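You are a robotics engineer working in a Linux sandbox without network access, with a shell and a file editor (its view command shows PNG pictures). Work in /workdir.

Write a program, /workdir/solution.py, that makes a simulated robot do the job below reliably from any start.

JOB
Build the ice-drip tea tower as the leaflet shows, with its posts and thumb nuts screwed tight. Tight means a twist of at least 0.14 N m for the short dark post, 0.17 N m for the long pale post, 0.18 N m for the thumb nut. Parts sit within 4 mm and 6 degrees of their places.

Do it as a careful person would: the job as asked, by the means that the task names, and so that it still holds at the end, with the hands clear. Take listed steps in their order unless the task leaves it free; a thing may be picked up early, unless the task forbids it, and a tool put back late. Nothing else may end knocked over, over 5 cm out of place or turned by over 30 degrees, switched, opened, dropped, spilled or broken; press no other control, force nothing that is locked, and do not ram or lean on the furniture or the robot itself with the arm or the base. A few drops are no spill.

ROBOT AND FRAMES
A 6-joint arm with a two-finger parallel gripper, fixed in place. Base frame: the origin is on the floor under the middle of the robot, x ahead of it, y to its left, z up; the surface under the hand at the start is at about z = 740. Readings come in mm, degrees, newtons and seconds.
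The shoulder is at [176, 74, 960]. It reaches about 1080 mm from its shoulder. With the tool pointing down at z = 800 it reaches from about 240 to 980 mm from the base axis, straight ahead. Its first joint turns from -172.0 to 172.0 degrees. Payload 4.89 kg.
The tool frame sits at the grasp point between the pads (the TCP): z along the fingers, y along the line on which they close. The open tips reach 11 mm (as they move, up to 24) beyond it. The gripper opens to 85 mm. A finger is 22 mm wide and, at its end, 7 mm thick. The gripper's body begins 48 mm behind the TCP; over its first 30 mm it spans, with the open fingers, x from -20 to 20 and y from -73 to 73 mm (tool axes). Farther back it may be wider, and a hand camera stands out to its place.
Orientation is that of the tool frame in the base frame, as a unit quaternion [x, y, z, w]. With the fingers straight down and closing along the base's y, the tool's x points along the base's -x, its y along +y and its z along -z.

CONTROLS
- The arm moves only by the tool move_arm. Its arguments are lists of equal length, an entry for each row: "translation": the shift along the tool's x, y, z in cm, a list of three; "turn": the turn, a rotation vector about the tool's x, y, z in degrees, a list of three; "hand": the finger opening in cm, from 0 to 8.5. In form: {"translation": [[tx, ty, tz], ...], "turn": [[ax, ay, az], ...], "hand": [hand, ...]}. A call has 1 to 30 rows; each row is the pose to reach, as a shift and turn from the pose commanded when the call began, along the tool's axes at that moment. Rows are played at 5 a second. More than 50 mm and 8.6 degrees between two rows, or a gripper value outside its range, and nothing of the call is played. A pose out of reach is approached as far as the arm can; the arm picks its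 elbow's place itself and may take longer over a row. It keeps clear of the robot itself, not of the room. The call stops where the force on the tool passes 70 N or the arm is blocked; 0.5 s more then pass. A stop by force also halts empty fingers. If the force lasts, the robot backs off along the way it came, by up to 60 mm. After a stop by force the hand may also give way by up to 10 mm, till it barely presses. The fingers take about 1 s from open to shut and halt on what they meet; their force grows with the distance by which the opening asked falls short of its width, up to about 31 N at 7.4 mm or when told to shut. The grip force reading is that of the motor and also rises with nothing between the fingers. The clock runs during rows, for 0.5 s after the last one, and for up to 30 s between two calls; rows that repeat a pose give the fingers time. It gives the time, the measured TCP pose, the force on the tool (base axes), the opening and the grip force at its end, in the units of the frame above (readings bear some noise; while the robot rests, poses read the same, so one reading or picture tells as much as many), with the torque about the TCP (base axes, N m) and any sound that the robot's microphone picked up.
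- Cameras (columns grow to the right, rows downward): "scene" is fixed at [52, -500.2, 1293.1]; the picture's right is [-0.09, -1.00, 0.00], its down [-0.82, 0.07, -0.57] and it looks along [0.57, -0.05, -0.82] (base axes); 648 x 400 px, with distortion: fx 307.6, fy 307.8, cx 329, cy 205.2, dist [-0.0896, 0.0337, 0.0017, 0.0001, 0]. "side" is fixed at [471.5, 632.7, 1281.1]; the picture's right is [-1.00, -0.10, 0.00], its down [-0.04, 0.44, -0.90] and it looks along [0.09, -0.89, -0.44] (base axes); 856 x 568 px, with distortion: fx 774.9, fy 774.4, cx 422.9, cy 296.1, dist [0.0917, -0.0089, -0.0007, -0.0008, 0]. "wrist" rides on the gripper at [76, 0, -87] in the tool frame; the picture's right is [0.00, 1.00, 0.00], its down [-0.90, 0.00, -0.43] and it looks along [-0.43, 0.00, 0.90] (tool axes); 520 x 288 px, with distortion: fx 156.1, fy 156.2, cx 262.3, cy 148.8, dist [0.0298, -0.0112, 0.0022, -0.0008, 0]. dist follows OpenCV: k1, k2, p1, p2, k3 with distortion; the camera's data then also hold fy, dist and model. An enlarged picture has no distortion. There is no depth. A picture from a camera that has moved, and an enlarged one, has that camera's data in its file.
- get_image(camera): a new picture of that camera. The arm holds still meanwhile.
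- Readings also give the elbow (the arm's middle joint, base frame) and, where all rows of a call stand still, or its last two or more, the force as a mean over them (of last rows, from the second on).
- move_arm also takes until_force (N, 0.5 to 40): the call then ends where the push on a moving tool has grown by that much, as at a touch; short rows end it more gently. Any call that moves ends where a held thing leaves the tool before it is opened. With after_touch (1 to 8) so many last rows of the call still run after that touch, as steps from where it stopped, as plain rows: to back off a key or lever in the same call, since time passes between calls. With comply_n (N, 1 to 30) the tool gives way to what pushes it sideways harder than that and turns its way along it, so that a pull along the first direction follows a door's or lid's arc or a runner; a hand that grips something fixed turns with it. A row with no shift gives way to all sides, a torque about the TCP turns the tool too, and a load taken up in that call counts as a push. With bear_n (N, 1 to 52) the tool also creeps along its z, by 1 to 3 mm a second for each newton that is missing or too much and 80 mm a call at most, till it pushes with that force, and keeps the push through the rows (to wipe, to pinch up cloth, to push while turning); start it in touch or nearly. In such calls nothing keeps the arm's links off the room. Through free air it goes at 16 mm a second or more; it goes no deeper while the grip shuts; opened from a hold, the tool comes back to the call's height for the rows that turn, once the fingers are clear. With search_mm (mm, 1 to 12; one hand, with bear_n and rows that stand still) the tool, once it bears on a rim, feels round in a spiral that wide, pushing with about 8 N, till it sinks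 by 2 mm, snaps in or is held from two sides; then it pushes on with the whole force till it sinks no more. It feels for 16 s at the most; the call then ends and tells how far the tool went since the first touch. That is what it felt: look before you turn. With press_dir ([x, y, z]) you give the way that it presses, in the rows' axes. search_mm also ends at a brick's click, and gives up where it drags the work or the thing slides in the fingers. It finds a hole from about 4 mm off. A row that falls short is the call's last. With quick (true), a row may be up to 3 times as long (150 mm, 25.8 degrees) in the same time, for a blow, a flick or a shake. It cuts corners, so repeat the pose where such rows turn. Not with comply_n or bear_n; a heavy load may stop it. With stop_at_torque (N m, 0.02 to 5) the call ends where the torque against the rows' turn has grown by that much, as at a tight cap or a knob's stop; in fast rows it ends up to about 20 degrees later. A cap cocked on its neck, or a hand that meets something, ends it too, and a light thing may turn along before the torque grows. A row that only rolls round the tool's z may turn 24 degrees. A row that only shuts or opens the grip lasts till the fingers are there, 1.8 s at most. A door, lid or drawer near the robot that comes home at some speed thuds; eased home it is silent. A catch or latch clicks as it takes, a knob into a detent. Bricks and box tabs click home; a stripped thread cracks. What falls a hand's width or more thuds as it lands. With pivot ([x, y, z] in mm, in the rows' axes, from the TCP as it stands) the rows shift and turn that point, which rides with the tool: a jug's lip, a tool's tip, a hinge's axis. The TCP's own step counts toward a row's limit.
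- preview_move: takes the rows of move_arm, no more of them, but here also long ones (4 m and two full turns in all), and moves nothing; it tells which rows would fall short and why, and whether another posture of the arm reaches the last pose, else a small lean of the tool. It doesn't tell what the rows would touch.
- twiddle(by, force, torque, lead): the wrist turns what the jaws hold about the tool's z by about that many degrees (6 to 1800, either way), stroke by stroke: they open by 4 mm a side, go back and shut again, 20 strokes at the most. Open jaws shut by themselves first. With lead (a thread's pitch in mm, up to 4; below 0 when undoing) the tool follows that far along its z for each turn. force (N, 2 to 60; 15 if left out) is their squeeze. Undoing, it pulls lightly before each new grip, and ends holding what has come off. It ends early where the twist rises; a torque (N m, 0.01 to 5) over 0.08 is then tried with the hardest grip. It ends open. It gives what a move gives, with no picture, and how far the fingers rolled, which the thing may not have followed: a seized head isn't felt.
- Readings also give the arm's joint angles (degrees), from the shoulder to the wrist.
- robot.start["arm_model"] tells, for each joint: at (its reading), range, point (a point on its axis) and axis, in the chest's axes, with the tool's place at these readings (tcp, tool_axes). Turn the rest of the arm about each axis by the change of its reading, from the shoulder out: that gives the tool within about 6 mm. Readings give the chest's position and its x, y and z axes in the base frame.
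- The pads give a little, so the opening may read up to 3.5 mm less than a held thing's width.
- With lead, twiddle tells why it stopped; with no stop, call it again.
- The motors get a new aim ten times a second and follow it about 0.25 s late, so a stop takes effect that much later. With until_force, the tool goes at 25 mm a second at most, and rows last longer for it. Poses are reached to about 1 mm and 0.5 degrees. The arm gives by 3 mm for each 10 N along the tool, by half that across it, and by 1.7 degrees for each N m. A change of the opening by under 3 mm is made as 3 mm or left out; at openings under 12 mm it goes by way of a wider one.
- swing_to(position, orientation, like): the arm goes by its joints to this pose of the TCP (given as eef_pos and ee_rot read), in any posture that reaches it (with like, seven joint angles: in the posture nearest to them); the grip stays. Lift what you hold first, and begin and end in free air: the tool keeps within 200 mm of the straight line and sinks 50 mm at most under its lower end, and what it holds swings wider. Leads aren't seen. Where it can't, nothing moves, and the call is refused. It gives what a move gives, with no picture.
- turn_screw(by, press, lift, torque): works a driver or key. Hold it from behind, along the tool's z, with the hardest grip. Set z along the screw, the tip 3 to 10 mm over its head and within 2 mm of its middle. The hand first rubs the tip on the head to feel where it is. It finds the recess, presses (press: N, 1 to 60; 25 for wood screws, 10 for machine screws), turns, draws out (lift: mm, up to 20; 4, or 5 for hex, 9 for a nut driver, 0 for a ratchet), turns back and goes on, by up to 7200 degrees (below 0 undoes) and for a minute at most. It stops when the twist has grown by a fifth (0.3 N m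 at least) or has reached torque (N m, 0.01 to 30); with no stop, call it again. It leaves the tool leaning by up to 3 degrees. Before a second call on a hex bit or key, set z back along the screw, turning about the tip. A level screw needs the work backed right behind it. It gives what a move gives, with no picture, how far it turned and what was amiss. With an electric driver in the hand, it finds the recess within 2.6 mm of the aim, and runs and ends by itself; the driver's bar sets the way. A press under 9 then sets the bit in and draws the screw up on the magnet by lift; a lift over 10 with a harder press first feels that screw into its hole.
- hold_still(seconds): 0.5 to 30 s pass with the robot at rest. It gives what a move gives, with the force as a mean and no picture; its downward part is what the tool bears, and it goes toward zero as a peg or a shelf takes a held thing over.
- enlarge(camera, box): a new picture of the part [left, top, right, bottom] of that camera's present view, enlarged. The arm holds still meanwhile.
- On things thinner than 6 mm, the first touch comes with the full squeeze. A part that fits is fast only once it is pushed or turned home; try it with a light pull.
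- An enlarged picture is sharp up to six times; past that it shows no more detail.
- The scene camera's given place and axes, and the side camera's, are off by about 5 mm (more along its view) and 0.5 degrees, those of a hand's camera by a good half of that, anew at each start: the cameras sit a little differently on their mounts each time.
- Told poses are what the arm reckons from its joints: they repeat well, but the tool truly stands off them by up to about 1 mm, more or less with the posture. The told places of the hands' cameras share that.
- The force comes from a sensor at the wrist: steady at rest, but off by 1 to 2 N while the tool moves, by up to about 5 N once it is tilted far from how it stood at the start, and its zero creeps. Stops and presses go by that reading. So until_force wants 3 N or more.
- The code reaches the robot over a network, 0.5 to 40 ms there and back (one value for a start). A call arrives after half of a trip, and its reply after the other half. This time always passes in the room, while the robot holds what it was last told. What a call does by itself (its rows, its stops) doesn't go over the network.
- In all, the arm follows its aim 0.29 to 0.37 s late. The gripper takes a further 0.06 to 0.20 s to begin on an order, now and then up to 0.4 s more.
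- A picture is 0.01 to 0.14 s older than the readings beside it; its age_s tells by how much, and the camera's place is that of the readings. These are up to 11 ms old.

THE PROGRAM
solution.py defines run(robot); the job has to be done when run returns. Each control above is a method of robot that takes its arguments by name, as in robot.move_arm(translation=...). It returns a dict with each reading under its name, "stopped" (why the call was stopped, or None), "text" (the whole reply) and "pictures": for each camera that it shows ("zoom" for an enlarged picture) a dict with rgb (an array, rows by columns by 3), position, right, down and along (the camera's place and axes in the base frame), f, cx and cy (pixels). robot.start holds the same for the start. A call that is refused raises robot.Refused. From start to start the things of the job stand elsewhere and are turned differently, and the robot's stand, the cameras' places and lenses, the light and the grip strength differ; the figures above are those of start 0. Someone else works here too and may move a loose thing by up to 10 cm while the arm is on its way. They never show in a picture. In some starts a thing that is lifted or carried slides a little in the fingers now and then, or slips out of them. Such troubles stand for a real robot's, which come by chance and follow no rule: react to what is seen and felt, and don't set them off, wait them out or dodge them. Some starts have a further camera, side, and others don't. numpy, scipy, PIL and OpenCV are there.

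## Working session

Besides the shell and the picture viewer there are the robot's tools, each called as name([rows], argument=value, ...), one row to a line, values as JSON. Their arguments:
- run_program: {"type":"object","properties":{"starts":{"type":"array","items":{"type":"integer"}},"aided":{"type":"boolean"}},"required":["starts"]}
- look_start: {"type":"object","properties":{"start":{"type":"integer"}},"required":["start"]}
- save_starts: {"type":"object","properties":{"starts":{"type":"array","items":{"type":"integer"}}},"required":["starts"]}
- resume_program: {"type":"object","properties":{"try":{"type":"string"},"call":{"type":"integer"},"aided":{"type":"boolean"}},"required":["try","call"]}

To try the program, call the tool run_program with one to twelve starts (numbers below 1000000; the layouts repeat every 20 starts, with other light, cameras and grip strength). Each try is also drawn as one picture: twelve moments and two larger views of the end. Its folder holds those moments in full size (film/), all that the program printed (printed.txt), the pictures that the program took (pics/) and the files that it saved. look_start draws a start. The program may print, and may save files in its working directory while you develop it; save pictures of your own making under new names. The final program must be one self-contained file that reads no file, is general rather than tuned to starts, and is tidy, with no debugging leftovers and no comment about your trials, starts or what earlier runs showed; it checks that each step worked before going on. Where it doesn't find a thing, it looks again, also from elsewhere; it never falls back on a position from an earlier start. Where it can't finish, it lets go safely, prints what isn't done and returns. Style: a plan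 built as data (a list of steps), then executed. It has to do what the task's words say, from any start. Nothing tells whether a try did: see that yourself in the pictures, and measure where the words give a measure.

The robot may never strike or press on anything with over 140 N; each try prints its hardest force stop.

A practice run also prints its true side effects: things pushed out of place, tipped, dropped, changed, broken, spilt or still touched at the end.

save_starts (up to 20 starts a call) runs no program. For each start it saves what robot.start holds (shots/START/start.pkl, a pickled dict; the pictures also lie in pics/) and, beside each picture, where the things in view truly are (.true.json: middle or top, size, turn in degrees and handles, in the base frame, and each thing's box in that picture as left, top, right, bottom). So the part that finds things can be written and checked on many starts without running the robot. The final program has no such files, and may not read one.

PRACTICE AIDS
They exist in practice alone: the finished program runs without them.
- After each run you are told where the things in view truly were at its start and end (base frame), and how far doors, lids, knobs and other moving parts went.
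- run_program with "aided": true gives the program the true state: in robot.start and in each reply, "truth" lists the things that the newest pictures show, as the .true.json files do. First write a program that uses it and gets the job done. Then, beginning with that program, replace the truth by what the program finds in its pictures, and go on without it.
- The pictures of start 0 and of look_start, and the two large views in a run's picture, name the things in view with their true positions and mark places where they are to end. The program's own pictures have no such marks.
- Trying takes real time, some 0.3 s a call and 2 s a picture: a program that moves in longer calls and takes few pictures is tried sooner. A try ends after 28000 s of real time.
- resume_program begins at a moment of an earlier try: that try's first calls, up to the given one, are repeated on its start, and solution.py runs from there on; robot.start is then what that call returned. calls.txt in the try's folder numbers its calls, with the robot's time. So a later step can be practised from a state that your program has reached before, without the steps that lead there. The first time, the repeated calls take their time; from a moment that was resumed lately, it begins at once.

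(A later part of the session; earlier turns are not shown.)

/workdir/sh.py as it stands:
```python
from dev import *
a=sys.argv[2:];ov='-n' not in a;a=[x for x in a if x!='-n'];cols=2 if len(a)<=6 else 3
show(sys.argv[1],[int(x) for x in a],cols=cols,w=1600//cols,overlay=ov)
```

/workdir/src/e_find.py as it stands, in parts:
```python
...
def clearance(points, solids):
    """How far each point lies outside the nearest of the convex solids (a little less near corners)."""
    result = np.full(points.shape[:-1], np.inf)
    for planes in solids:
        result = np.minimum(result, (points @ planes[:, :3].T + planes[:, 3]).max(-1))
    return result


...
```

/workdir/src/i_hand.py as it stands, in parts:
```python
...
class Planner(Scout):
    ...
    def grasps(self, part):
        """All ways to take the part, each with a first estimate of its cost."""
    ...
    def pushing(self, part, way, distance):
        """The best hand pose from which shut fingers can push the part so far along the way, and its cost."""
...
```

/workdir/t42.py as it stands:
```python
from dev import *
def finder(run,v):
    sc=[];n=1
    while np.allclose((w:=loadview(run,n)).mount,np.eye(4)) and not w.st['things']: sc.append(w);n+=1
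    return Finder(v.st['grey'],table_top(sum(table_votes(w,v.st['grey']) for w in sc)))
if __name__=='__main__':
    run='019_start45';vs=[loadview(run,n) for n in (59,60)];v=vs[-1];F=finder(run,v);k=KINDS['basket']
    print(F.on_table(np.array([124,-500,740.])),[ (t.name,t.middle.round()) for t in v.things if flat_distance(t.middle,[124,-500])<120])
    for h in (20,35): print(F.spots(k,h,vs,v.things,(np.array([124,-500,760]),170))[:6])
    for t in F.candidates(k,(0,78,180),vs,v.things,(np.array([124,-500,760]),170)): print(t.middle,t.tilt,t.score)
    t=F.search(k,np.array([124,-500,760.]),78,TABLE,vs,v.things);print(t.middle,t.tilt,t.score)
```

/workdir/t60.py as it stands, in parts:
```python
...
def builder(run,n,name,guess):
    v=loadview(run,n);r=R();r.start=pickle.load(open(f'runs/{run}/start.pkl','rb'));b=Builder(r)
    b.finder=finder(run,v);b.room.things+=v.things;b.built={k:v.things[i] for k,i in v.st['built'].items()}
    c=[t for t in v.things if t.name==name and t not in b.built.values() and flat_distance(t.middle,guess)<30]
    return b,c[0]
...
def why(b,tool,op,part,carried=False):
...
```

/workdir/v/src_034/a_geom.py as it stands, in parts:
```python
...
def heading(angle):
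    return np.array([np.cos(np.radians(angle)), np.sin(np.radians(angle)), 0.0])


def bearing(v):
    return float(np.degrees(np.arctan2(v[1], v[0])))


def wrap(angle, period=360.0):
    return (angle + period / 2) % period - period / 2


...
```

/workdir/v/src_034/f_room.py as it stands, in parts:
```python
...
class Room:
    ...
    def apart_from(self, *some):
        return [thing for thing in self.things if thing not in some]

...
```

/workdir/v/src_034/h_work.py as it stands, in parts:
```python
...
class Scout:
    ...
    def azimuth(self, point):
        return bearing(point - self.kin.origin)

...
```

run_program(starts=[126,141,155,152,154,156,158,159], aided=true)

```text
start 126: the program ran to its end; ended at 1123 s after 516 calls; force stops 0; side effects: none; picture: runs/036_start126/film.png
truly, at the start (base frame, mm): tower base middle [596.0, -472.0, 757.0], turned -58.0 degrees; glass beaker middle [169.0, -798.0, 773.0], turned 21.0 degrees; tower shelf middle [712.0, -302.0, 757.0], turned -137.0 degrees; seat ring middle [438.0, -554.0, 749.0], turned 167.0 degrees; tower shelf middle [774.0, -368.0, 757.0], turned -137.0 degrees; seat ring middle [517.0, -595.0, 749.0], turned -131.0 degrees; leaf funnel middle [315.0, -606.0, 776.0], turned 112.0 degrees; leaf basket middle [93.0, -633.0, 758.0], turned -172.0 degrees; drip plate middle [228.0, -577.0, 748.0], turned -103.0 degrees; ice funnel middle [419.0, -899.0, 786.0], turned -82.0 degrees; funnel lid middle [582.0, -750.0, 748.0], turned 53.0 degrees; valve needle middle [308.0, -790.0, 796.0], turned -138.0 degrees; short dark post middle [495.0, -260.0, 752.0], turned -42.0 degrees; long pale post middle [550.0, -218.0, 797.0], turned -138.0 degrees; thumb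 nut middle [592.0, -160.0, 748.0], turned -34.0 degrees; short dark post middle [374.0, -374.0, 752.0], turned 60.0 degrees
truly, at the end (base frame, mm): tower base middle [595.0, -471.0, 757.0], turned -58.0 degrees; glass beaker middle [596.0, -471.0, 791.0], turned 60.0 degrees; tower shelf middle [674.0, -395.0, 764.0], turned 167.0 degrees; seat ring middle [438.0, -554.0, 749.0], turned 167.0 degrees; tower shelf middle [595.0, -471.0, 847.0], turned 121.0 degrees; seat ring middle [595.0, -471.0, 852.0], turned -78.0 degrees; leaf funnel middle [595.0, -471.0, 871.0], turned 136.0 degrees; leaf basket middle [596.0, -472.0, 897.0], turned -128.0 degrees; drip plate middle [596.0, -472.0, 916.0], turned -73.0 degrees; ice funnel middle [419.0, -899.0, 786.0], turned -82.0 degrees; funnel lid middle [582.0, -750.0, 748.0], turned 53.0 degrees; valve needle middle [308.0, -790.0, 796.0], turned -138.0 degrees; short dark post middle [556.0, -407.0, 813.0], turned 91.0 degrees; long pale post middle [634.0, -535.0, 909.0], turned -163.0 degrees; thumb nut middle [592.0, -160.0, 748.0], turned -34.0 degrees; short dark post middle [634.0, -535.0, 813.0], turned -88.0 degrees
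second dark post: the arm was stopped (the held thing left the tool)
lower shelf: the arm was stopped (the held thing left the tool)
upper shelf: the arm was stopped (the held thing left the tool)
upper shelf: the shelf does not sit in the fingers as it was taken
upper shelf: the arm was stopped (row 5 (row 5: joint 3 at its end (1 is at the shoulder); short by 23.0 mm and 0.0 degrees))
upper shelf: the tower is not to be seen
upper shelf: the tower is not to be seen
withdrawing: the arm was stopped (row 1 (row 1: joint 3 at its end (1 is at the shoulder); short by 21.0 mm and 0.0 degrees))
Not done: upper shelf, first nut, second nut, upper ring, ice funnel, lid, needle
built 10 t 1122.5

start 141: the program ran to its end; ended at 1964 s after 845 calls; force stops 0; side effects: none; picture: runs/036_start141/film.png
truly, at the start (base frame, mm): tower base middle [495.0, -450.0, 757.0], turned -124.0 degrees; glass beaker middle [158.0, -670.0, 773.0], turned -119.0 degrees; tower shelf middle [720.0, -293.0, 757.0], turned -122.0 degrees; seat ring middle [402.0, -370.0, 749.0], turned 139.0 degrees; tower shelf middle [796.0, -341.0, 757.0], turned -122.0 degrees; seat ring middle [625.0, -759.0, 749.0], turned 128.0 degrees; leaf funnel middle [623.0, -530.0, 776.0], turned 10.0 degrees; leaf basket middle [210.0, -916.0, 758.0], turned -164.0 degrees; drip plate middle [325.0, -585.0, 748.0], turned -126.0 degrees; ice funnel middle [556.0, -628.0, 786.0], turned -10.0 degrees; funnel lid middle [546.0, -852.0, 748.0], turned 132.0 degrees; valve needle middle [263.0, -819.0, 796.0], turned -136.0 degrees; short dark post middle [803.0, -70.0, 752.0], turned -142.0 degrees; long pale post middle [565.0, -300.0, 797.0], turned -121.0 degrees; thumb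 nut middle [525.0, -243.0, 748.0], turned 95.0 degrees; short dark post middle [641.0, -111.0, 752.0], turned 0.0 degrees
truly, at the end (base frame, mm): tower base middle [495.0, -449.0, 757.0], turned -124.0 degrees; glass beaker middle [495.0, -449.0, 791.0], turned -101.0 degrees; tower shelf middle [495.0, -448.0, 951.0], turned 56.0 degrees; seat ring middle [494.0, -448.0, 956.0], turned 137.0 degrees; tower shelf middle [495.0, -449.0, 847.0], turned -124.0 degrees; seat ring middle [495.0, -449.0, 852.0], turned 58.0 degrees; leaf funnel middle [495.0, -448.0, 871.0], turned -11.0 degrees; leaf basket middle [495.0, -448.0, 897.0], turned -177.0 degrees; drip plate middle [495.0, -448.0, 916.0], turned -118.0 degrees; ice funnel middle [495.0, -448.0, 985.0], turned -7.0 degrees; funnel lid middle [495.0, -448.0, 1032.0], turned 142.0 degrees; valve needle middle [496.0, -447.0, 1008.0], turned -31.0 degrees; short dark post middle [536.0, -386.0, 813.0], turned -79.0 degrees; long pale post middle [453.0, -511.0, 909.0], turned -107.0 degrees; thumb nut middle [453.0, -511.0, 964.0], turned 53.0 degrees; short dark post middle [453.0, -511.0, 813.0], turned -154.0 degrees
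first dark post: the arm was stopped (the held thing left the tool)
drip plate: the arm was stopped (the held thing left the tool)
second nut: the arm was stopped (the held thing left the tool)
needle: the arm was stopped (the held thing left the tool)
The tower is built, its posts and nuts screwed tight.
built 17 t 1964.0

start 155: the program ran to its end; ended at 1881 s after 809 calls; force stops 0; side effects: none; picture: runs/036_start155/film.png
truly, at the start (base frame, mm): tower base middle [580.0, -394.0, 757.0], turned -137.0 degrees; glass beaker middle [487.0, -332.0, 773.0], turned -143.0 degrees; tower shelf middle [801.0, -227.0, 757.0], turned -141.0 degrees; seat ring middle [524.0, -252.0, 749.0], turned 170.0 degrees; tower shelf middle [858.0, -297.0, 757.0], turned -141.0 degrees; seat ring middle [328.0, -594.0, 749.0], turned -6.0 degrees; leaf funnel middle [548.0, -630.0, 764.0], turned 120.0 degrees; leaf basket middle [353.0, -778.0, 758.0], turned -114.0 degrees; drip plate middle [463.0, -811.0, 748.0], turned -171.0 degrees; ice funnel middle [626.0, -722.0, 786.0], turned -137.0 degrees; funnel lid middle [321.0, -402.0, 748.0], turned 84.0 degrees; valve needle middle [395.0, -710.0, 796.0], turned -132.0 degrees; short dark post middle [629.0, -77.0, 752.0], turned 52.0 degrees; long pale post middle [698.0, -210.0, 797.0], turned -116.0 degrees; thumb nut middle [652.0, -492.0, 748.0], turned 115.0 degrees; short dark post middle [979.0, -78.0, 752.0], turned -46.0 degrees
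truly, at the end (base frame, mm): tower base middle [579.0, -394.0, 757.0], turned -138.0 degrees; glass beaker middle [580.0, -393.0, 791.0], turned 177.0 degrees; tower shelf middle [579.0, -393.0, 951.0], turned 42.0 degrees; seat ring middle [580.0, -394.0, 956.0], turned 165.0 degrees; tower shelf middle [580.0, -393.0, 847.0], turned 42.0 degrees; seat ring middle [580.0, -393.0, 852.0], turned -19.0 degrees; leaf funnel middle [580.0, -393.0, 871.0], turned 66.0 degrees; leaf basket middle [580.0, -393.0, 897.0], turned -123.0 degrees; drip plate middle [581.0, -393.0, 916.0], turned 148.0 degrees; ice funnel middle [580.0, -394.0, 985.0], turned -118.0 degrees; funnel lid middle [579.0, -395.0, 1032.0], turned 109.0 degrees; valve needle middle [579.0, -394.0, 1008.0], turned 92.0 degrees; short dark post middle [524.0, -444.0, 813.0], turned 87.0 degrees; long pale post middle [524.0, -444.0, 909.0], turned -170.0 degrees; thumb nut middle [635.0, -343.0, 964.0], turned 97.0 degrees; short dark post middle [635.0, -343.0, 813.0], turned 102.0 degrees
drip plate: the arm was stopped (the held thing left the tool)
upper shelf: the arm was stopped (the held thing left the tool)
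second nut: the arm was stopped (the held thing left the tool)
needle: the arm was stopped (the held thing left the tool)
The tower is built, its posts and nuts screwed tight.
built 17 t 1881.0

start 152: the program ran to its end; ended at 2006 s after 879 calls; force stops 0; side effects: none; picture: runs/036_start152/film.png
truly, at the start (base frame, mm): tower base middle [637.0, -358.0, 757.0], turned 153.0 degrees; glass beaker middle [494.0, -513.0, 773.0], turned -157.0 degrees; tower shelf middle [894.0, -182.0, 757.0], turned -121.0 degrees; seat ring middle [242.0, -621.0, 749.0], turned -64.0 degrees; tower shelf middle [971.0, -228.0, 757.0], turned -121.0 degrees; seat ring middle [467.0, -294.0, 749.0], turned 38.0 degrees; leaf funnel middle [750.0, -557.0, 776.0], turned 168.0 degrees; leaf basket middle [364.0, -599.0, 758.0], turned -47.0 degrees; drip plate middle [454.0, -415.0, 748.0], turned 82.0 degrees; ice funnel middle [693.0, -698.0, 768.0], turned -118.0 degrees; funnel lid middle [294.0, -511.0, 748.0], turned -127.0 degrees; valve needle middle [551.0, -739.0, 796.0], turned -117.0 degrees; short dark post middle [704.0, -224.0, 752.0], turned 116.0 degrees; long pale post middle [761.0, -88.0, 797.0], turned -138.0 degrees; thumb nut middle [808.0, -61.0, 748.0], turned 171.0 degrees; short dark post middle [637.0, -139.0, 752.0], turned 23.0 degrees
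truly, at the end (base frame, mm): tower base middle [637.0, -358.0, 757.0], turned 153.0 degrees; glass beaker middle [637.0, -358.0, 791.0], turned -135.0 degrees; tower shelf middle [638.0, -359.0, 951.0], turned 153.0 degrees; seat ring middle [637.0, -358.0, 852.0], turned 94.0 degrees; tower shelf middle [637.0, -359.0, 847.0], turned -28.0 degrees; seat ring middle [637.0, -359.0, 956.0], turned 46.0 degrees; leaf funnel middle [637.0, -359.0, 871.0], turned 179.0 degrees; leaf basket middle [637.0, -359.0, 897.0], turned -11.0 degrees; drip plate middle [637.0, -358.0, 916.0], turned 101.0 degrees; ice funnel middle [638.0, -359.0, 985.0], turned -54.0 degrees; funnel lid middle [637.0, -358.0, 1032.0], turned -89.0 degrees; valve needle middle [638.0, -359.0, 1008.0], turned -102.0 degrees; short dark post middle [570.0, -324.0, 813.0], turned 108.0 degrees; long pale post middle [570.0, -324.0, 909.0], turned -145.0 degrees; thumb nut middle [570.0, -324.0, 964.0], turned 127.0 degrees; short dark post middle [704.0, -392.0, 813.0], turned -72.0 degrees
lower shelf: the arm was stopped (the held thing left the tool)
first pale post: the arm was stopped (the held thing left the tool)
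lower ring: the arm was stopped (the held thing left the tool)
second nut: the arm was stopped (the held thing left the tool)
The tower is built, its posts and nuts screwed tight.
built 17 t 2005.6

start 154: the program ran to its end; ended at 2040 s after 971 calls; force stops 0; side effects: none; picture: runs/036_start154/film.png
truly, at the start (base frame, mm): tower base middle [524.0, -377.0, 757.0], turned 48.0 degrees; glass beaker middle [423.0, -521.0, 773.0], turned -18.0 degrees; tower shelf middle [711.0, -188.0, 757.0], turned -153.0 degrees; seat ring middle [521.0, -229.0, 749.0], turned 58.0 degrees; tower shelf middle [752.0, -268.0, 757.0], turned -153.0 degrees; seat ring middle [175.0, -642.0, 749.0], turned 95.0 degrees; leaf funnel middle [316.0, -499.0, 776.0], turned 83.0 degrees; leaf basket middle [390.0, -327.0, 758.0], turned -158.0 degrees; drip plate middle [205.0, -559.0, 748.0], turned -12.0 degrees; ice funnel middle [587.0, -496.0, 786.0], turned 27.0 degrees; funnel lid middle [347.0, -860.0, 748.0], turned 24.0 degrees; valve needle middle [364.0, -731.0, 796.0], turned -140.0 degrees; short dark post middle [846.0, 0.0, 752.0], turned 164.0 degrees; long pale post middle [623.0, -101.0, 797.0], turned -133.0 degrees; thumb nut middle [721.0, -459.0, 748.0], turned -77.0 degrees; short dark post middle [413.0, -215.0, 752.0], turned -91.0 degrees
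truly, at the end (base frame, mm): tower base middle [524.0, -376.0, 757.0], turned 48.0 degrees; glass beaker middle [525.0, -375.0, 791.0], turned -35.0 degrees; tower shelf middle [525.0, -376.0, 951.0], turned 47.0 degrees; seat ring middle [525.0, -376.0, 956.0], turned 47.0 degrees; tower shelf middle [524.0, -376.0, 847.0], turned 47.0 degrees; seat ring middle [524.0, -376.0, 852.0], turned 62.0 degrees; leaf funnel middle [525.0, -376.0, 871.0], turned 108.0 degrees; leaf basket middle [525.0, -375.0, 897.0], turned 173.0 degrees; drip plate middle [524.0, -375.0, 916.0], turned -10.0 degrees; ice funnel middle [525.0, -377.0, 985.0], turned 72.0 degrees; funnel lid middle [525.0, -377.0, 1032.0], turned 37.0 degrees; valve needle middle [525.0, -376.0, 1008.0], turned -115.0 degrees; short dark post middle [575.0, -321.0, 813.0], turned -132.0 degrees; long pale post middle [473.0, -432.0, 909.0], turned -163.0 degrees; thumb nut middle [575.0, -321.0, 964.0], turned -88.0 degrees; short dark post middle [474.0, -432.0, 813.0], turned 93.0 degrees
lower ring: the arm was stopped (the held thing left the tool)
leaf funnel: the arm was stopped (the held thing left the tool)
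second nut: the arm was stopped (the held thing left the tool)
second nut: the nut does not go into its place
upper ring: the arm was stopped (the held thing left the tool)
The tower is built, its posts and nuts screwed tight.
built 17 t 2040.0

start 156: the program ran to its end; ended at 1940 s after 850 calls; force stops 0; side effects: none; picture: runs/036_start156/film.png
truly, at the start (base frame, mm): tower base middle [547.0, -465.0, 757.0], turned -142.0 degrees; glass beaker middle [223.0, -611.0, 773.0], turned 18.0 degrees; tower shelf middle [724.0, -271.0, 757.0], turned -138.0 degrees; seat ring middle [512.0, -317.0, 749.0], turned -166.0 degrees; tower shelf middle [784.0, -338.0, 757.0], turned -138.0 degrees; seat ring middle [142.0, -667.0, 749.0], turned 8.0 degrees; leaf funnel middle [334.0, -569.0, 776.0], turned 129.0 degrees; leaf basket middle [579.0, -631.0, 758.0], turned 154.0 degrees; drip plate middle [366.0, -444.0, 748.0], turned -21.0 degrees; ice funnel middle [513.0, -807.0, 768.0], turned -149.0 degrees; funnel lid middle [299.0, -695.0, 748.0], turned 159.0 degrees; valve needle middle [331.0, -795.0, 796.0], turned -145.0 degrees; short dark post middle [815.0, -447.0, 752.0], turned -134.0 degrees; long pale post middle [589.0, -250.0, 797.0], turned -167.0 degrees; thumb nut middle [674.0, -615.0, 748.0], turned 85.0 degrees; short dark post middle [679.0, -102.0, 752.0], turned 127.0 degrees
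truly, at the end (base frame, mm): tower base middle [546.0, -465.0, 757.0], turned -143.0 degrees; glass beaker middle [547.0, -464.0, 791.0], turned 10.0 degrees; tower shelf middle [547.0, -464.0, 951.0], turned 37.0 degrees; seat ring middle [547.0, -464.0, 956.0], turned -110.0 degrees; tower shelf middle [546.0, -464.0, 847.0], turned 37.0 degrees; seat ring middle [547.0, -465.0, 852.0], turned 7.0 degrees; leaf funnel middle [547.0, -465.0, 871.0], turned 111.0 degrees; leaf basket middle [547.0, -465.0, 897.0], turned 120.0 degrees; drip plate middle [546.0, -465.0, 916.0], turned -48.0 degrees; ice funnel middle [547.0, -464.0, 985.0], turned -176.0 degrees; funnel lid middle [546.0, -463.0, 1032.0], turned -167.0 degrees; valve needle middle [546.0, -463.0, 1008.0], turned -112.0 degrees; short dark post middle [606.0, -419.0, 813.0], turned 98.0 degrees; long pale post middle [486.0, -510.0, 909.0], turned 128.0 degrees; thumb nut middle [606.0, -419.0, 964.0], turned 66.0 degrees; short dark post middle [486.0, -510.0, 813.0], turned -98.0 degrees
first nut: the arm was stopped (the held thing left the tool)
upper ring: the arm was stopped (the held thing left the tool)
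upper ring: the arm was stopped (stopped in row 9: the held thing left the tool; the commanded pose is now the measured one)
ice funnel: the arm was stopped (the held thing left the tool)
lid: the arm was stopped (the held thing left the tool)
The tower is built, its posts and nuts screwed tight.
built 17 t 1940.2

start 158: the program ran to its end; ended at 579 s after 362 calls; force stops 0; side effects: none; picture: runs/036_start158/film.png
truly, at the start (base frame, mm): tower base middle [469.0, -444.0, 757.0], turned -144.0 degrees; glass beaker middle [371.0, -721.0, 773.0], turned 64.0 degrees; tower shelf middle [629.0, -208.0, 757.0], turned -131.0 degrees; seat ring middle [227.0, -488.0, 749.0], turned 64.0 degrees; tower shelf middle [697.0, -267.0, 757.0], turned -131.0 degrees; seat ring middle [238.0, -593.0, 749.0], turned 39.0 degrees; leaf funnel middle [493.0, -640.0, 776.0], turned 40.0 degrees; leaf basket middle [141.0, -449.0, 758.0], turned -81.0 degrees; drip plate middle [297.0, -443.0, 748.0], turned 141.0 degrees; ice funnel middle [491.0, -796.0, 786.0], turned 113.0 degrees; funnel lid middle [88.0, -662.0, 748.0], turned 48.0 degrees; valve needle middle [217.0, -745.0, 796.0], turned -135.0 degrees; short dark post middle [386.0, -299.0, 752.0], turned -78.0 degrees; long pale post middle [525.0, -294.0, 797.0], turned -152.0 degrees; thumb nut middle [278.0, -344.0, 748.0], turned 135.0 degrees; short dark post middle [468.0, -202.0, 752.0], turned -90.0 degrees
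truly, at the end (base frame, mm): tower base middle [469.0, -444.0, 757.0], turned -144.0 degrees; glass beaker middle [371.0, -721.0, 773.0], turned 64.0 degrees; tower shelf middle [631.0, -209.0, 757.0], turned -134.0 degrees; seat ring middle [227.0, -488.0, 749.0], turned 64.0 degrees; tower shelf middle [697.0, -267.0, 757.0], turned -131.0 degrees; seat ring middle [238.0, -593.0, 749.0], turned 39.0 degrees; leaf funnel middle [493.0, -640.0, 776.0], turned 40.0 degrees; leaf basket middle [141.0, -449.0, 758.0], turned -81.0 degrees; drip plate middle [297.0, -443.0, 748.0], turned 141.0 degrees; ice funnel middle [491.0, -796.0, 786.0], turned 113.0 degrees; funnel lid middle [88.0, -662.0, 748.0], turned 48.0 degrees; valve needle middle [217.0, -745.0, 796.0], turned -135.0 degrees; short dark post middle [529.0, -400.0, 813.0], turned 97.0 degrees; long pale post middle [525.0, -294.0, 797.0], turned -152.0 degrees; thumb nut middle [278.0, -344.0, 748.0], turned 135.0 degrees; short dark post middle [605.0, -171.0, 752.0], turned 143.0 degrees
first dark post: the arm was stopped (the held thing left the tool)
second dark post: the hand finds no way to take the dark post
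second dark post: the hand finds no way to take the dark post
second dark post: the hand finds no way to take the dark post
second dark post: the hand finds no way to take the dark post
second dark post: the hand finds no way to take the dark post
Not done: second dark post, beaker, lower shelf, first pale post, second pale post, lower ring, leaf funnel, basket, drip plate, upper shelf, first nut, second nut, upper ring, ice funnel, lid, needle
built 1 t 579.2

start 159: the program ran to its end; ended at 1942 s after 876 calls; force stops 0; side effects: none; picture: runs/036_start159/film.png
truly, at the start (base frame, mm): tower base middle [472.0, -366.0, 757.0], turned 58.0 degrees; glass beaker middle [430.0, -639.0, 773.0], turned 57.0 degrees; tower shelf middle [699.0, -163.0, 757.0], turned -143.0 degrees; seat ring middle [116.0, -424.0, 749.0], turned 41.0 degrees; tower shelf middle [752.0, -235.0, 757.0], turned -143.0 degrees; seat ring middle [241.0, -448.0, 749.0], turned 160.0 degrees; leaf funnel middle [659.0, -389.0, 776.0], turned 161.0 degrees; leaf basket middle [208.0, -524.0, 758.0], turned 128.0 degrees; drip plate middle [285.0, -313.0, 748.0], turned -26.0 degrees; ice funnel middle [45.0, -533.0, 786.0], turned 146.0 degrees; funnel lid middle [315.0, -750.0, 748.0], turned -166.0 degrees; valve needle middle [252.0, -639.0, 796.0], turned -135.0 degrees; short dark post middle [479.0, -118.0, 752.0], turned 179.0 degrees; long pale post middle [577.0, -32.0, 797.0], turned -172.0 degrees; thumb nut middle [392.0, -165.0, 748.0], turned 131.0 degrees; short dark post middle [368.0, -262.0, 752.0], turned -77.0 degrees
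truly, at the end (base frame, mm): tower base middle [472.0, -365.0, 757.0], turned 58.0 degrees; glass beaker middle [472.0, -365.0, 791.0], turned 55.0 degrees; tower shelf middle [472.0, -365.0, 951.0], turned 58.0 degrees; seat ring middle [472.0, -365.0, 956.0], turned 75.0 degrees; tower shelf middle [471.0, -365.0, 847.0], turned 58.0 degrees; seat ring middle [471.0, -366.0, 852.0], turned 166.0 degrees; leaf funnel middle [472.0, -365.0, 871.0], turned 135.0 degrees; leaf basket middle [472.0, -366.0, 897.0], turned 140.0 degrees; drip plate middle [472.0, -366.0, 916.0], turned -34.0 degrees; ice funnel middle [472.0, -364.0, 985.0], turned 161.0 degrees; funnel lid middle [471.0, -364.0, 1032.0], turned -140.0 degrees; valve needle middle [471.0, -365.0, 1008.0], turned -108.0 degrees; short dark post middle [511.0, -302.0, 813.0], turned -17.0 degrees; long pale post middle [432.0, -429.0, 909.0], turned 69.0 degrees; thumb nut middle [432.0, -429.0, 964.0], turned -56.0 degrees; short dark post middle [432.0, -429.0, 813.0], turned 88.0 degrees
second pale post: the arm was stopped (the held thing left the tool)
leaf funnel: the arm was stopped (the held thing left the tool)
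upper shelf: the arm was stopped (the held thing left the tool)
second nut: the arm was stopped (the held thing left the tool)
The tower is built, its posts and nuts screwed tight.
built 17 t 1941.7
```

```bash
cd /workdir; rm inject.on; cp v/sol_034.py solution.py; rm -rf v/src_036; cp -r src v/src_036; grep -n -A200 'put upper shelf' runs/036_start126/log.txt | cut -c1-230 | sed -n 1,110p
```

```text
349:[ 984.6 c435 p145] > put upper shelf
350-[ 984.6 c435 p145]  > choose upper shelf
351-[ 984.6 c435 p145]  < choose (<grasp shelf yaw43 lean-12 skew12 open74 var(20, 0, 0)>,None) 
352-[ 984.6 c435 p145]  > take <grasp shelf yaw43 lean-12 skew12 open74 var(20, 0, 0)>
353-[ 988.0 c437 p146]     confirm view146 True <shelf [ 712.3 -301.5  757. ] tilt0 s0.90> moved [0.3 0.2 0. ] 0.1 TRUE d[-0.3 -0.5  0. ] tilt0
354-[ 989.5 c439 p147]     confirm view147 True <shelf [ 712.3 -301.5  757. ] tilt0 s0.89> moved [ 0.  -0.1  0. ] -0.0 TRUE d[-0.3 -0.5  0. ] tilt0
355-[ 991.3 c440 p147]     . move 5 hand 74.0 {'until_force': 5}   [ 732.  -282.6  770.4] F [-0.9 -0.1  0.8] op 74.4 0.1 
356-[ 991.3 c441 p148]     confirm view148 True <shelf [ 712.5 -301.5  757. ] tilt0 s0.89> moved [0.1 0.1 0. ] -0.0 TRUE d[-0.5 -0.5  0. ] tilt0
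357-[ 993.5 c442 p148]     . move 1 hand 45.0    [ 731.9 -282.6  770.6] F [-0.8  0.2  0.5] op 54.1 30.8 
358-[ 993.5 c442 p148]  < take True 
359-[ 994.8 c443 p148]  > insert upper shelf
360-[ 994.8 c443 p148]   !! INJECT row 8 of 17
361-[ 999.9 c446 p148]     . move 1 hand 45.0    [ 669.  -421.4 1007.5] F [ 0.  -0.6  0.1] op 45.2 0.0 
362-[ 999.9 c446 p148]   !! INJECT at [ 669.  -421.4 1007.5] None
363-[ 999.9 c446 p148]   !! TROUBLE the arm was stopped (the held thing left the tool)
364-[ 999.9 c446 p148] > recover upper shelf
365-[1001.2 c447 p148]    . move 1 hand 57.2    [ 669.  -421.4 1007.5] F [-0.5 -0.7  0.2] op 57.2 0.0 
366-[1011.6 c453 p150]    tower (view149,view150) True base moved [ 0.1 -0.1] -0.05 TRUE d[-0.4 -0.3  0.5] tilt0
367-[1011.6 c453 p150]  > scan_table
368-[1013.5 c454 p150]     . move 1 hand 85.0    [ 596.  -470.8 1111.2] F [-0.7  0.  -0.1] op 85.3 0.0 
369-[1041.8 c480 p163]  < scan_table (view151,view152,view153,view154,view155,view156) cpu1.8
370-[1041.8 c480 p163]  > find_again <shelf [ 644.1 -412.5  955.4] tilt3 s0.89> ()
371-[1043.9 c481 p163]   > look_for <<run_path>.Kind object at 0x7f520e5325d0> [ 644.07 -412.54  955.42] (T[ 644.3 -412.6  950.4]) 170
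372-[1050.5 c485 p165]      locate shelf (view164,view165) (<shelf [ 673.  -395.1  761.9] tilt4 s0.83>) TRUE d[-0.  -0.9  2.1] tilt6
373-[1066.3 c492 p168]      locate closer (view166,view167,view168) (<shelf [ 673.  -395.3  763.8] tilt6 s0.89>) TRUE d[-0.  -0.7  0.2] tilt6
374-[1066.3 c492 p168]   < look_for (<shelf [ 673.  -395.3  763.8] tilt6 s0.89>) cpu4.7
375-[1066.3 c492 p168]  < find_again None cpu4.7
376-[1066.3 c492 p168] < recover None cpu7.8
377:[1066.3 c492 p168] > put upper shelf
378-[1066.3 c492 p168]  > choose upper shelf
379-[1066.3 c492 p168]  < choose (<grasp shelf yaw347 lean-24 skew20 open74 var(0, 0, 0)>,None) 
380-[1066.3 c492 p168]  > take <grasp shelf yaw347 lean-24 skew20 open74 var(0, 0, 0)>
381-[1072.2 c494 p169]     confirm view169 True <shelf [ 673.8 -395.2  763.8] tilt6 s0.91> moved [0.7 0.1 0. ] -0.0 TRUE d[-0.8 -0.8  0.2] tilt6
382-[1073.8 c496 p170]     confirm view170 True <shelf [ 673.8 -395.6  763.8] tilt6 s0.91> moved [ 0.  -0.4  0. ] -0.1 TRUE d[-0.8 -0.4  0.2] tilt6
383-[1076.0 c497 p170]     . move 7 hand 74.0 {'until_force': 5}   [ 683.  -397.1  778.4] F [-1.  -0.3  0.1] op 74.1 0.0 
384-[1076.0 c498 p171]     confirm view171 True <shelf [ 673.3 -395.4  763.8] tilt6 s0.81> moved [-0.5  0.2  0. ] 0.0 TRUE d[-0.3 -0.6  0.2] tilt6
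385-[1077.6 c499 p171]     . move 1 hand 45.0    [ 683.1 -397.1  778.5] F [-0.2 -0.5  0.4] op 54.3 25.3 
386-[1077.6 c499 p171]  < take True 
387-[1078.9 c500 p171]  > insert upper shelf
388-[1081.8 c502 p172]   !! TROUBLE the shelf does not sit in the fingers as it was taken
389-[1081.8 c502 p172] > recover upper shelf
390-[1081.8 c502 p172]  > park (T[ 720. -300.  740.],T[ 740. -200.  740.],T[ 280. -580.  740.],T[ 760. -100.  740.],T[ 200. -660.  740.],T[ 340. -440.  740.])
391-[1086.0 c504 p173]     track view173 change [ 0.3 -0.1  0.7] [ -0.2 -16.9] sup 0.89 z43.1 tilt12.1 TRUE d[ 0.4 -0.7  1.1] tilt12
392-[1091.0 c506 p173]     . move 15 hand 45.0 {'until_force': 4} stopped in row 11: TOUCH  [ 687.7 -397.2  776.7] F [-0.4 -1.2  1.1] op 54.1 24.4 
393-[1092.5 c507 p173]     . move 1 hand 56.0    [ 687.7 -397.2  776.8] F [-1.2 -1.4  1. ] op 55.9 0.0 
394-[1093.6 c508 p173]     . move 1 hand 66.0    [ 687.7 -397.2  776.7] F [-0.7 -1.5  0.5] op 66.0 0.0 
395-[1095.3 c509 p173]     !! SHORT row 5 (row 5: joint 3 at its end (1 is at the shoulder); short by 23.0 mm and 0.0 degrees) [ 686.4 -397.   866. ]
396-[1095.3 c509 p173]   !! TROUBLE the arm was stopped (row 5 (row 5: joint 3 at its end (1 is at the shoulder); short by 23.0 mm and 0.0 degrees))
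397-[1095.3 c509 p173] > recover upper shelf
398-[1096.6 c510 p173]    . move 1 hand 78.0    [ 686.4 -397.   866. ] F [-0.6 -1.2  0.2] op 78.0 0.0 
399-[1097.7 c511 p173]    tower () False base moved [0. 0.] -0.0 TRUE d[-0.4 -0.3  0.5] tilt0
400-[1097.7 c511 p173]    tower () False base moved [0. 0.] -0.0 TRUE d[-0.4 -0.3  0.5] tilt0
401-[1097.7 c511 p173]  !! TROUBLE the tower is not to be seen
402-[1097.7 c511 p173] > recover upper shelf
403-[1108.8 c512 p173]    . move 1 hand 85.0    [ 684.  -395.8  885. ] F [-0.6 -0.7  0.2] op 85.3 0.0 
404-[1109.8 c513 p173]    tower () False base moved [0. 0.] -0.0 TRUE d[-0.4 -0.3  0.5] tilt0
405-[1109.8 c513 p173]    tower () False base moved [0. 0.] -0.0 TRUE d[-0.4 -0.3  0.5] tilt0
406-[1109.8 c513 p173]  !! TROUBLE the tower is not to be seen
407-[1122.5 c516 p173]   !! SHORT row 1 (row 1: joint 3 at its end (1 is at the shoulder); short by 21.0 mm and 0.0 degrees) [ 684.  -395.8  885. ]
408-[1122.5 c516 p173] !! TROUBLE the arm was stopped (row 1 (row 1: joint 3 at its end (1 is at the shoulder); short by 21.0 mm and 0.0 degrees))
```

```bash
cd /workdir; ./lg.sh 036_start158 | cut -c1-200 | head -20;  ./lg.sh 036_start155 | grep needle: | cut -c1-200; ./lg.sh 036_start154 | grep 'second nut:' | cut -c1-200; grep '< choose' runs/036_*/log.txt | grep -v 'var(0, 0, 0)' | cut -c1-200
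```

```text
== 036_start158
first dark p: 59 c45 !! INJECT row 10 of 20
first dark p: 64 c48 !! INJECT at [ 654.6 -140.2 926.4] None
first dark p: 64 c48 !! TROUBLE the arm was stopped (the held thing left the tool)
first dark p: 64 c48 > recover first dark post
first dark p: 110 c88 > find_again <dark post [ 643.1 -134.5 770.6] tilt68 s0.82> ()
first dark p: 119 c93 locate dark post (view40,view41) (<dark post [ 605. -171.8 752.5] tilt90 s0.76>) TRUE d[-0. 0.8 -0.5] tilt90
first dark p: 133 c100 locate closer (view42,view43,view44) (<dark post [ 605.2 -171.2 752.5] tilt90 s0.84>) TRUE d[-0.2 0.2 -0.5] tilt90
second dark : 279 c147 !! TROUBLE the hand finds no way to take the dark post
second dark : 279 c147 > recover second dark post
second dark : 328 c188 > find_again <dark post [ 605.2 -171.2 752.5] tilt90 s0.84> ()
second dark : 337 c193 locate dark post (view75,view76) (<dark post [ 605.2 -171.5 752.5] tilt90 s0.73>) TRUE d[-0.2 0.5 -0.5] tilt90
second dark : 351 c200 locate closer (view77,view78,view79) (<dark post [ 605.3 -171.4 752.5] tilt90 s0.85>) TRUE d[-0.3 0.4 -0.5] tilt90
second dark : 351 c200 !! TROUBLE the hand finds no way to take the dark post
second dark : 351 c200 > recover second dark post
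second dark : 401 c241 > find_again <dark post [ 605.3 -171.4 752.5] tilt90 s0.85> ()
second dark : 410 c246 locate dark post (view98,view99) (<dark post [ 605.1 -171.5 752.5] tilt90 s0.73>) TRUE d[-0.1 0.5 -0.5] tilt90
second dark : 424 c253 locate closer (view100,view101,view102) (<dark post [ 605.2 -171.3 752.5] tilt90 s0.83>) TRUE d[-0.2 0.3 -0.5] tilt90
second dark : 424 c253 !! TROUBLE the hand finds no way to take the dark post
second dark : 424 c253 > recover second dark post
needle: 1689 c705 !! INJECT row 7 of 14
needle: 1694 c708 !! INJECT at [ 547.2 -499. 1140.1] None
needle: 1694 c708 !! TROUBLE the arm was stopped (the held thing left the tool)
needle: 1694 c708 > recover needle
needle: 1737 c741 > find_again <needle [ 547.1 -498.8 815. ] tilt1 s0.72> ()
needle: 1748 c746 locate needle (view245,view246) (<needle [ 601.1 -511. 747.1] tilt85 s0.61>) TRUE d[-0.1 1. -0.1] tilt85
needle: 1765 c753 locate closer (view247,view248,view249) (<needle [ 600.6 -510.3 747. ] tilt85 s0.61>) TRUE d[ 0.4 0.3 -0. ] tilt85
needle: 1765 c753 < choose (<grasp needle yaw210 lean-45 skew130 open40 var(0, 0, 12)>,T[ 788.7 -214.3 742.6]) cpu11.4
needle: 1808 c770 > find_again <needle [ 740. -200. 747.2] tilt85 s0.77>
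needle: 1815 c775 locate needle (view254,view255) (<needle [ 739.5 -197.7 747.2] tilt85 s0.60>) TRUE d[ 1.5 -0.3 -0.2] tilt85
needle: 1830 c782 locate closer (view256,view257,view258) (<needle [ 740.2 -197.7 747.2] tilt85 s0.70>) TRUE d[ 0.8 -0.3 -0.2] tilt85
needle: 1830 c782 < choose (<grasp needle yaw343 lean36 skew49 open40 var(0, 0, 0)>,None)
needle: 1859 c797 track view263 change [-0.8 0.2 0.4] [ 2.5 -2.9] sup 0.81 z217.8 tilt3.0 TRUE d[ 0.3 -3.8 -0.7] tilt0
second nut: 1235 c532 !! INJECT row 5 of 12
second nut: 1239 c535 !! INJECT at [ 537.8 -333.2 1018.7] None
second nut: 1239 c535 !! TROUBLE the arm was stopped (the held thing left the tool)
second nut: 1239 c535 > recover second nut
second nut: 1282 c570 > find_again <nut [ 537.7 -333. 964.6] tilt0 s0.81> ()
second nut: 1291 c575 locate nut (view189,view190) (<nut [ 594.7 -246.3 762.7] tilt16 s0.76>)
second nut: 1305 c582 locate closer (view191,view192,view193) (<nut [ 596.4 -245.3 751.7] tilt14 s0.32>)
second nut: 1348 c615 confirm view209 True <nut [ 596.8 -246.4 748.5] tilt0 s0.34> moved [-1. 0.8 0. ] 0.0
second nut: 1359 c624 track view212 change [ 0.1 0.1 -0.1] [ 0.3 -0. ] sup 0.39 z24.7 tilt0.2
second nut: 1369 c631 confirm view213 True <nut [696.4 -80.9 748.5] tilt0 s0.33> moved [-3.6 -0.9 0. ] -0.0
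second nut: 1378 c639 track view216 change [ 0.2 -0.1 -0. ] [-0. 0.] sup 0.44 z249.4 tilt0.2
second nut: 1382 c642 track view217 change [ 0.1 -0.1 -0.3] [0.3 0. ] sup 0.45 z226.4 tilt0.5
second nut: 1384 c644 track view218 change [ 0. 0. -0.1] [0.2 0. ] sup 0.46 z226.5 tilt0.6
second nut: 1401 c645 . move 6 hand 19.0 SEARCH [-2.0, -2.2, 0.0] [ 471.5 -434.8 992.5] F [ 1.7 -1.6 2.9] op 28.3 20.7
second nut: 1401 c646 track view219 change [ 0.1 -0. -0.2] [0.4 0. ] sup 0.44 z226.7 tilt1.0
second nut: 1403 c648 track view220 change [0.2 0.1 0.2] [0.1 0. ] sup 0.43 z246.2 tilt0.4
second nut: 1407 c651 track view221 change [-0.1 0.4 -0.3] [0.7 0. ] sup 0.46 z227.0 tilt0.3
second nut: 1409 c653 track view222 change [-0. 0. -0.1] [0.1 0. ] sup 0.47 z227.0 tilt0.5
second nut: 1426 c654 . move 6 hand 19.0 SEARCH [1.5, -2.0, 0.0] [ 475.3 -434.5 992.5] F [2.4 1.3 3.9] op 28.3 21.2
second nut: 1426 c655 track view223 change [ 0. -0.2 -0.1] [ 0.8 -0. ] sup 0.45 z227.1 tilt1.3
second nut: 1427 c657 track view224 change [ 0.4 -0.2 0.6] [-0.1 0. ] sup 0.40 z246.1 tilt0.2
second nut: 1431 c660 track view225 change [-0.3 0.3 -0.3] [0.5 0. ] sup 0.46 z227.2 tilt2.7
second nut: 1433 c662 track view226 change [ 0.1 -0.1 0.1] [-0. 0.] sup 0.41 z248.0 tilt0.2
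second nut: 1437 c665 track view227 change [-0.3 0. -0.4] [0.1 0. ] sup 0.46 z227.3 tilt2.6
second nut: 1438 c667 track view228 change [ 0.2 -0. 0.2] [0.2 0. ] sup 0.43 z247.7 tilt0.1
second nut: 1441 c670 track view229 change [0.3 0.3 0.1] [0.1 0. ] sup 0.45 z227.1 tilt4.9
second nut: 1443 c672 track view230 change [-0.1 -0.1 -0. ] [0.1 0. ] sup 0.42 z248.0 tilt0.2
second nut: 1446 c675 track view231 change [0.1 0.1 0.1] [0.3 0. ] sup 0.43 z227.2 tilt5.2
second nut: 1446 c675 !! TROUBLE the nut does not go into its place
second nut: 1446 c675 > recover second nut
second nut: 1450 c677 track view232 change [-0.2 -0.4 -0.2] [0.2 0. ] sup 0.41 z25.7 tilt0.3
second nut: 1497 c715 > find_again <nut [ 320. -540. 748.5] tilt0 s0.48> ()
second nut: 1506 c720 locate nut (view248,view249) (<nut [ 320.1 -539.6 748.5] tilt180 s0.93>)
second nut: 1520 c727 locate closer (view250,view251,view252) (<nut [ 320.1 -539.3 748.5] tilt180 s0.79>)
second nut: 1520 c727 < choose (<grasp nut yaw281 lean36 skew144 open48 var(0, 0, 0)>,T[ 242.4 -608.1 754.2]) cpu4.8
second nut: 1549 c743 > find_again <nut [ 240. -600. 754.2] tilt90 s0.78>
second nut: 1556 c748 locate nut (view257,view258) (<nut [ 239.3 -599.5 754.2] tilt90 s0.45>)
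second nut: 1573 c755 locate closer (view259,view260,view261) (<nut [ 239.9 -599.5 754.2] tilt90 s0.71>)
second nut: 1573 c755 !! INJECT push <nut [ 239.9 -599.5 754.2] tilt90 s0.71>
second nut: 1573 c755 < best_push (T[ 232.7 -575. 767. ],[ 11.38 -38.35 0. ]) cpu2.3
second nut: 1591 c762 > find_again <nut [ 239.9 -599.5 754.2] tilt90 s0.71>
second nut: 1597 c767 locate nut (view262,view263) (<nut [ 249. -632. 754.2] tilt90 s0.59>)
second nut: 1613 c774 locate closer (view264,view265,view266) (<nut [ 249.5 -632.1 754.2] tilt90 s0.72>)
second nut: 1613 c774 < choose (<grasp nut yaw286 lean36 skew54 open48 var(0, 0, 0)>,T[ 240. -640. 740.])
runs/036_start126/log.txt:[  46.2 c36 p17]  < choose (<grasp dark post yaw-41 lean-45 skew45 open49 var(12, 7, 0)>,T[800. -60. 740.]) 
runs/036_start126/log.txt:[ 550.1 c263 p94]  < choose (<grasp shelf yaw337 lean0 skew11 open74 var(-20, 0, 0)>,None) 
runs/036_start126/log.txt:[ 984.6 c435 p145]  < choose (<grasp shelf yaw43 lean-12 skew12 open74 var(20, 0, 0)>,None) 
runs/036_start141/log.txt:[ 298.2 c142 p52]  < choose (<grasp dark post yaw180 lean12 skew78 open49 var(-12, 0, 0)>,T[780. -60. 740.]) 
runs/036_start141/log.txt:[1819.0 c771 p264]  < choose (None,None) 
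runs/036_start152/log.txt:[ 232.9 c93 p34]  < choose (None,None) 
runs/036_start154/log.txt:[ 987.2 c467 p155]  < choose (<grasp shelf yaw27 lean-12 skew12 open74 var(20, 0, 0)>,None) 
runs/036_start154/log.txt:[1573.2 c755 p261]  < choose (None,None) 
runs/036_start155/log.txt:[ 738.2 c278 p87]  < choose (None,None) 
runs/036_start155/log.txt:[ 782.0 c297 p92]  < choose (<grasp leaf funnel yaw-117 lean-24 skew33 open68 var(12, 7, 0)>,None) cpu1.2
runs/036_start155/log.txt:[1765.2 c753 p249]  < choose (<grasp needle yaw210 lean-45 skew130 open40 var(0, 0, 12)>,T[ 788.7 -214.3  742.6]) cpu11.4
runs/036_start156/log.txt:[ 202.2 c81 p28]  < choose (None,None) 
runs/036_start158/log.txt:[  40.5 c37 p18]  < choose (<grasp dark post yaw90 lean24 skew66 open49 var(-12, 0, 0)>,T[720.  40. 740.]) cpu2.4
runs/036_start158/log.txt:[ 279.3 c147 p56]  < choose (None,None) 
runs/036_start158/log.txt:[ 351.0 c200 p79]  < choose (None,None) 
runs/036_start158/log.txt:[ 424.2 c253 p102]  < choose (None,None) 
runs/036_start158/log.txt:[ 497.2 c306 p125]  < choose (None,None) 
runs/036_start158/log.txt:[ 570.6 c359 p148]  < choose (None,None) 
runs/036_start159/log.txt:[ 645.0 c279 p93]  < choose (None,None) 
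runs/036_start159/log.txt:[ 705.8 c298 p98]  < choose (<grasp pale post yaw-27 lean-24 skew49 open49 var(12, 7, 0)>,T[600. -60. 740.]) 
runs/036_start159/log.txt:[1160.1 c562 p190]  < choose (<grasp shelf yaw330 lean12 skew12 open74 var(-20, 0, 0)>,None) 
```

```bash
cd /workdir; python3 sh.py 036_start158 75 77 78 79; cat > t63.py <<'EOF'
from t60 import *
for k in range(80,100):
    try: b,p=builder('036_start158',k,'dark post',(605,-171));break
    except IndexError: pass
print(k,p.middle,p.tilt,'axis',bearing(p.place[:3,2]),'az',b.azimuth(p.middle))
for c,g in b.grasps(p):
    if g.lean in (0,24,-24,45,-45): print('  ',round(g.yaw),g.lean,g.variant,why(b,g.tool,g.width+12,p))
others=b.room.apart_from(p)
print([(t.name,round(clearance(p.corners,t.solids).min(),1)) for t in others if clearance(p.corners,t.solids).min()<60])
for a in range(0,360,15):
    way=heading(bearing(p.place[:3,2])+a);path=np.vstack([p.corners+Z+way*far for far in range(10,51,10)])
    print(round(wrap(bearing(way))),[t.name for t in others if clearance(path,t.solids).min()<=-1],b.pushing(p,way,40)[1])
EOF
python3 t63.py
```

```text
80 [ 605.28 -171.37  752.5 ] 90.0 axis -126.77411385373915 az -17.46625707522066
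   -127 0 (0, 0, 0) p:shelf,p:nut
   -127 0 (12, 0, 0) p:shelf
   -127 0 (-12, 0, 0) p:shelf,p:nut
   -127 0 (12, 7, 0) p:shelf
   -127 24 (0, 0, 0) p:shelf,b:pale post,p:nut
   -127 24 (12, 0, 0) p:shelf,b:pale post
   -127 24 (-12, 0, 0) p:shelf,b:pale post,p:nut
   -127 24 (12, 7, 0) p:shelf,b:pale post,p:nut
   -127 -24 (0, 0, 0) p:shelf,p:nut
   -127 -24 (12, 0, 0) p:shelf
   -127 -24 (-12, 0, 0) p:shelf,p:nut
   -127 -24 (12, 7, 0) p:shelf
   -127 45 (0, 0, 0) b:shelf,p:shelf,b:pale post,p:nut
   -127 45 (12, 0, 0) b:shelf,p:shelf,b:pale post
   -127 45 (-12, 0, 0) b:shelf,p:shelf,b:pale post,p:nut
   -127 45 (12, 7, 0) b:shelf,p:shelf,b:pale post,p:nut
   -127 -45 (0, 0, 0) b:shelf,p:shelf,b:pale post,p:nut
   -127 -45 (12, 0, 0) b:shelf,p:shelf,b:pale post
   -127 -45 (-12, 0, 0) b:shelf,p:shelf,p:nut
   -127 -45 (12, 7, 0) b:shelf,p:shelf,b:pale post
   53 0 (0, 0, 0) p:shelf,p:nut
   53 0 (12, 0, 0) p:shelf
   53 0 (-12, 0, 0) p:shelf,p:nut
   53 0 (12, 7, 0) p:shelf
   53 24 (0, 0, 0) p:shelf,b:pale post,p:nut
   53 24 (12, 0, 0) p:shelf,b:pale post
   53 24 (-12, 0, 0) p:shelf,b:pale post,p:nut
   53 24 (12, 7, 0) p:shelf,b:pale post
   53 -24 (0, 0, 0) p:shelf,p:nut
   53 -24 (12, 0, 0) p:shelf
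   53 -24 (-12, 0, 0) p:shelf,p:nut
   53 -24 (12, 7, 0) p:shelf,p:nut
   53 45 (0, 0, 0) b:shelf,p:shelf,b:pale post,p:nut
   53 45 (12, 0, 0) b:shelf,p:shelf,b:pale post
   53 45 (-12, 0, 0) b:shelf,p:shelf,b:pale post,p:nut
   53 45 (12, 7, 0) b:shelf,p:shelf,b:pale post
   53 -45 (0, 0, 0) b:shelf,p:shelf,b:pale post,p:nut
   53 -45 (12, 0, 0) b:shelf,p:shelf,b:pale post
   53 -45 (-12, 0, 0) b:shelf,p:shelf,b:pale post,p:nut
   53 -45 (12, 7, 0) b:shelf,p:shelf,b:pale post,p:nut
[('shelf', np.float64(-0.3)), ('pale post', np.float64(57.5)), ('nut', np.float64(29.7))]
-127 ['shelf'] 20.534051563779833
-112 ['shelf'] 12.107067703371381
-97 ['shelf'] 69.50222516004207
-82 ['shelf'] inf
-67 ['shelf'] inf
-52 ['shelf'] 57.803819594368505
-37 ['shelf'] 136.71365397677957
-22 ['shelf'] 58.22599835083923
-7 ['shelf'] 35.14296539266387
8 ['shelf'] 0.5315721720934059
23 ['shelf'] 0.00433358330663603
38 ['shelf'] 0.5791159869326997
53 [] inf
68 [] inf
83 ['nut'] inf
98 ['nut'] inf
113 [] inf
128 [] inf
143 [] inf
158 [] inf
173 ['nut'] inf
-172 ['nut'] inf
-157 ['nut'] inf
-142 [] inf
```

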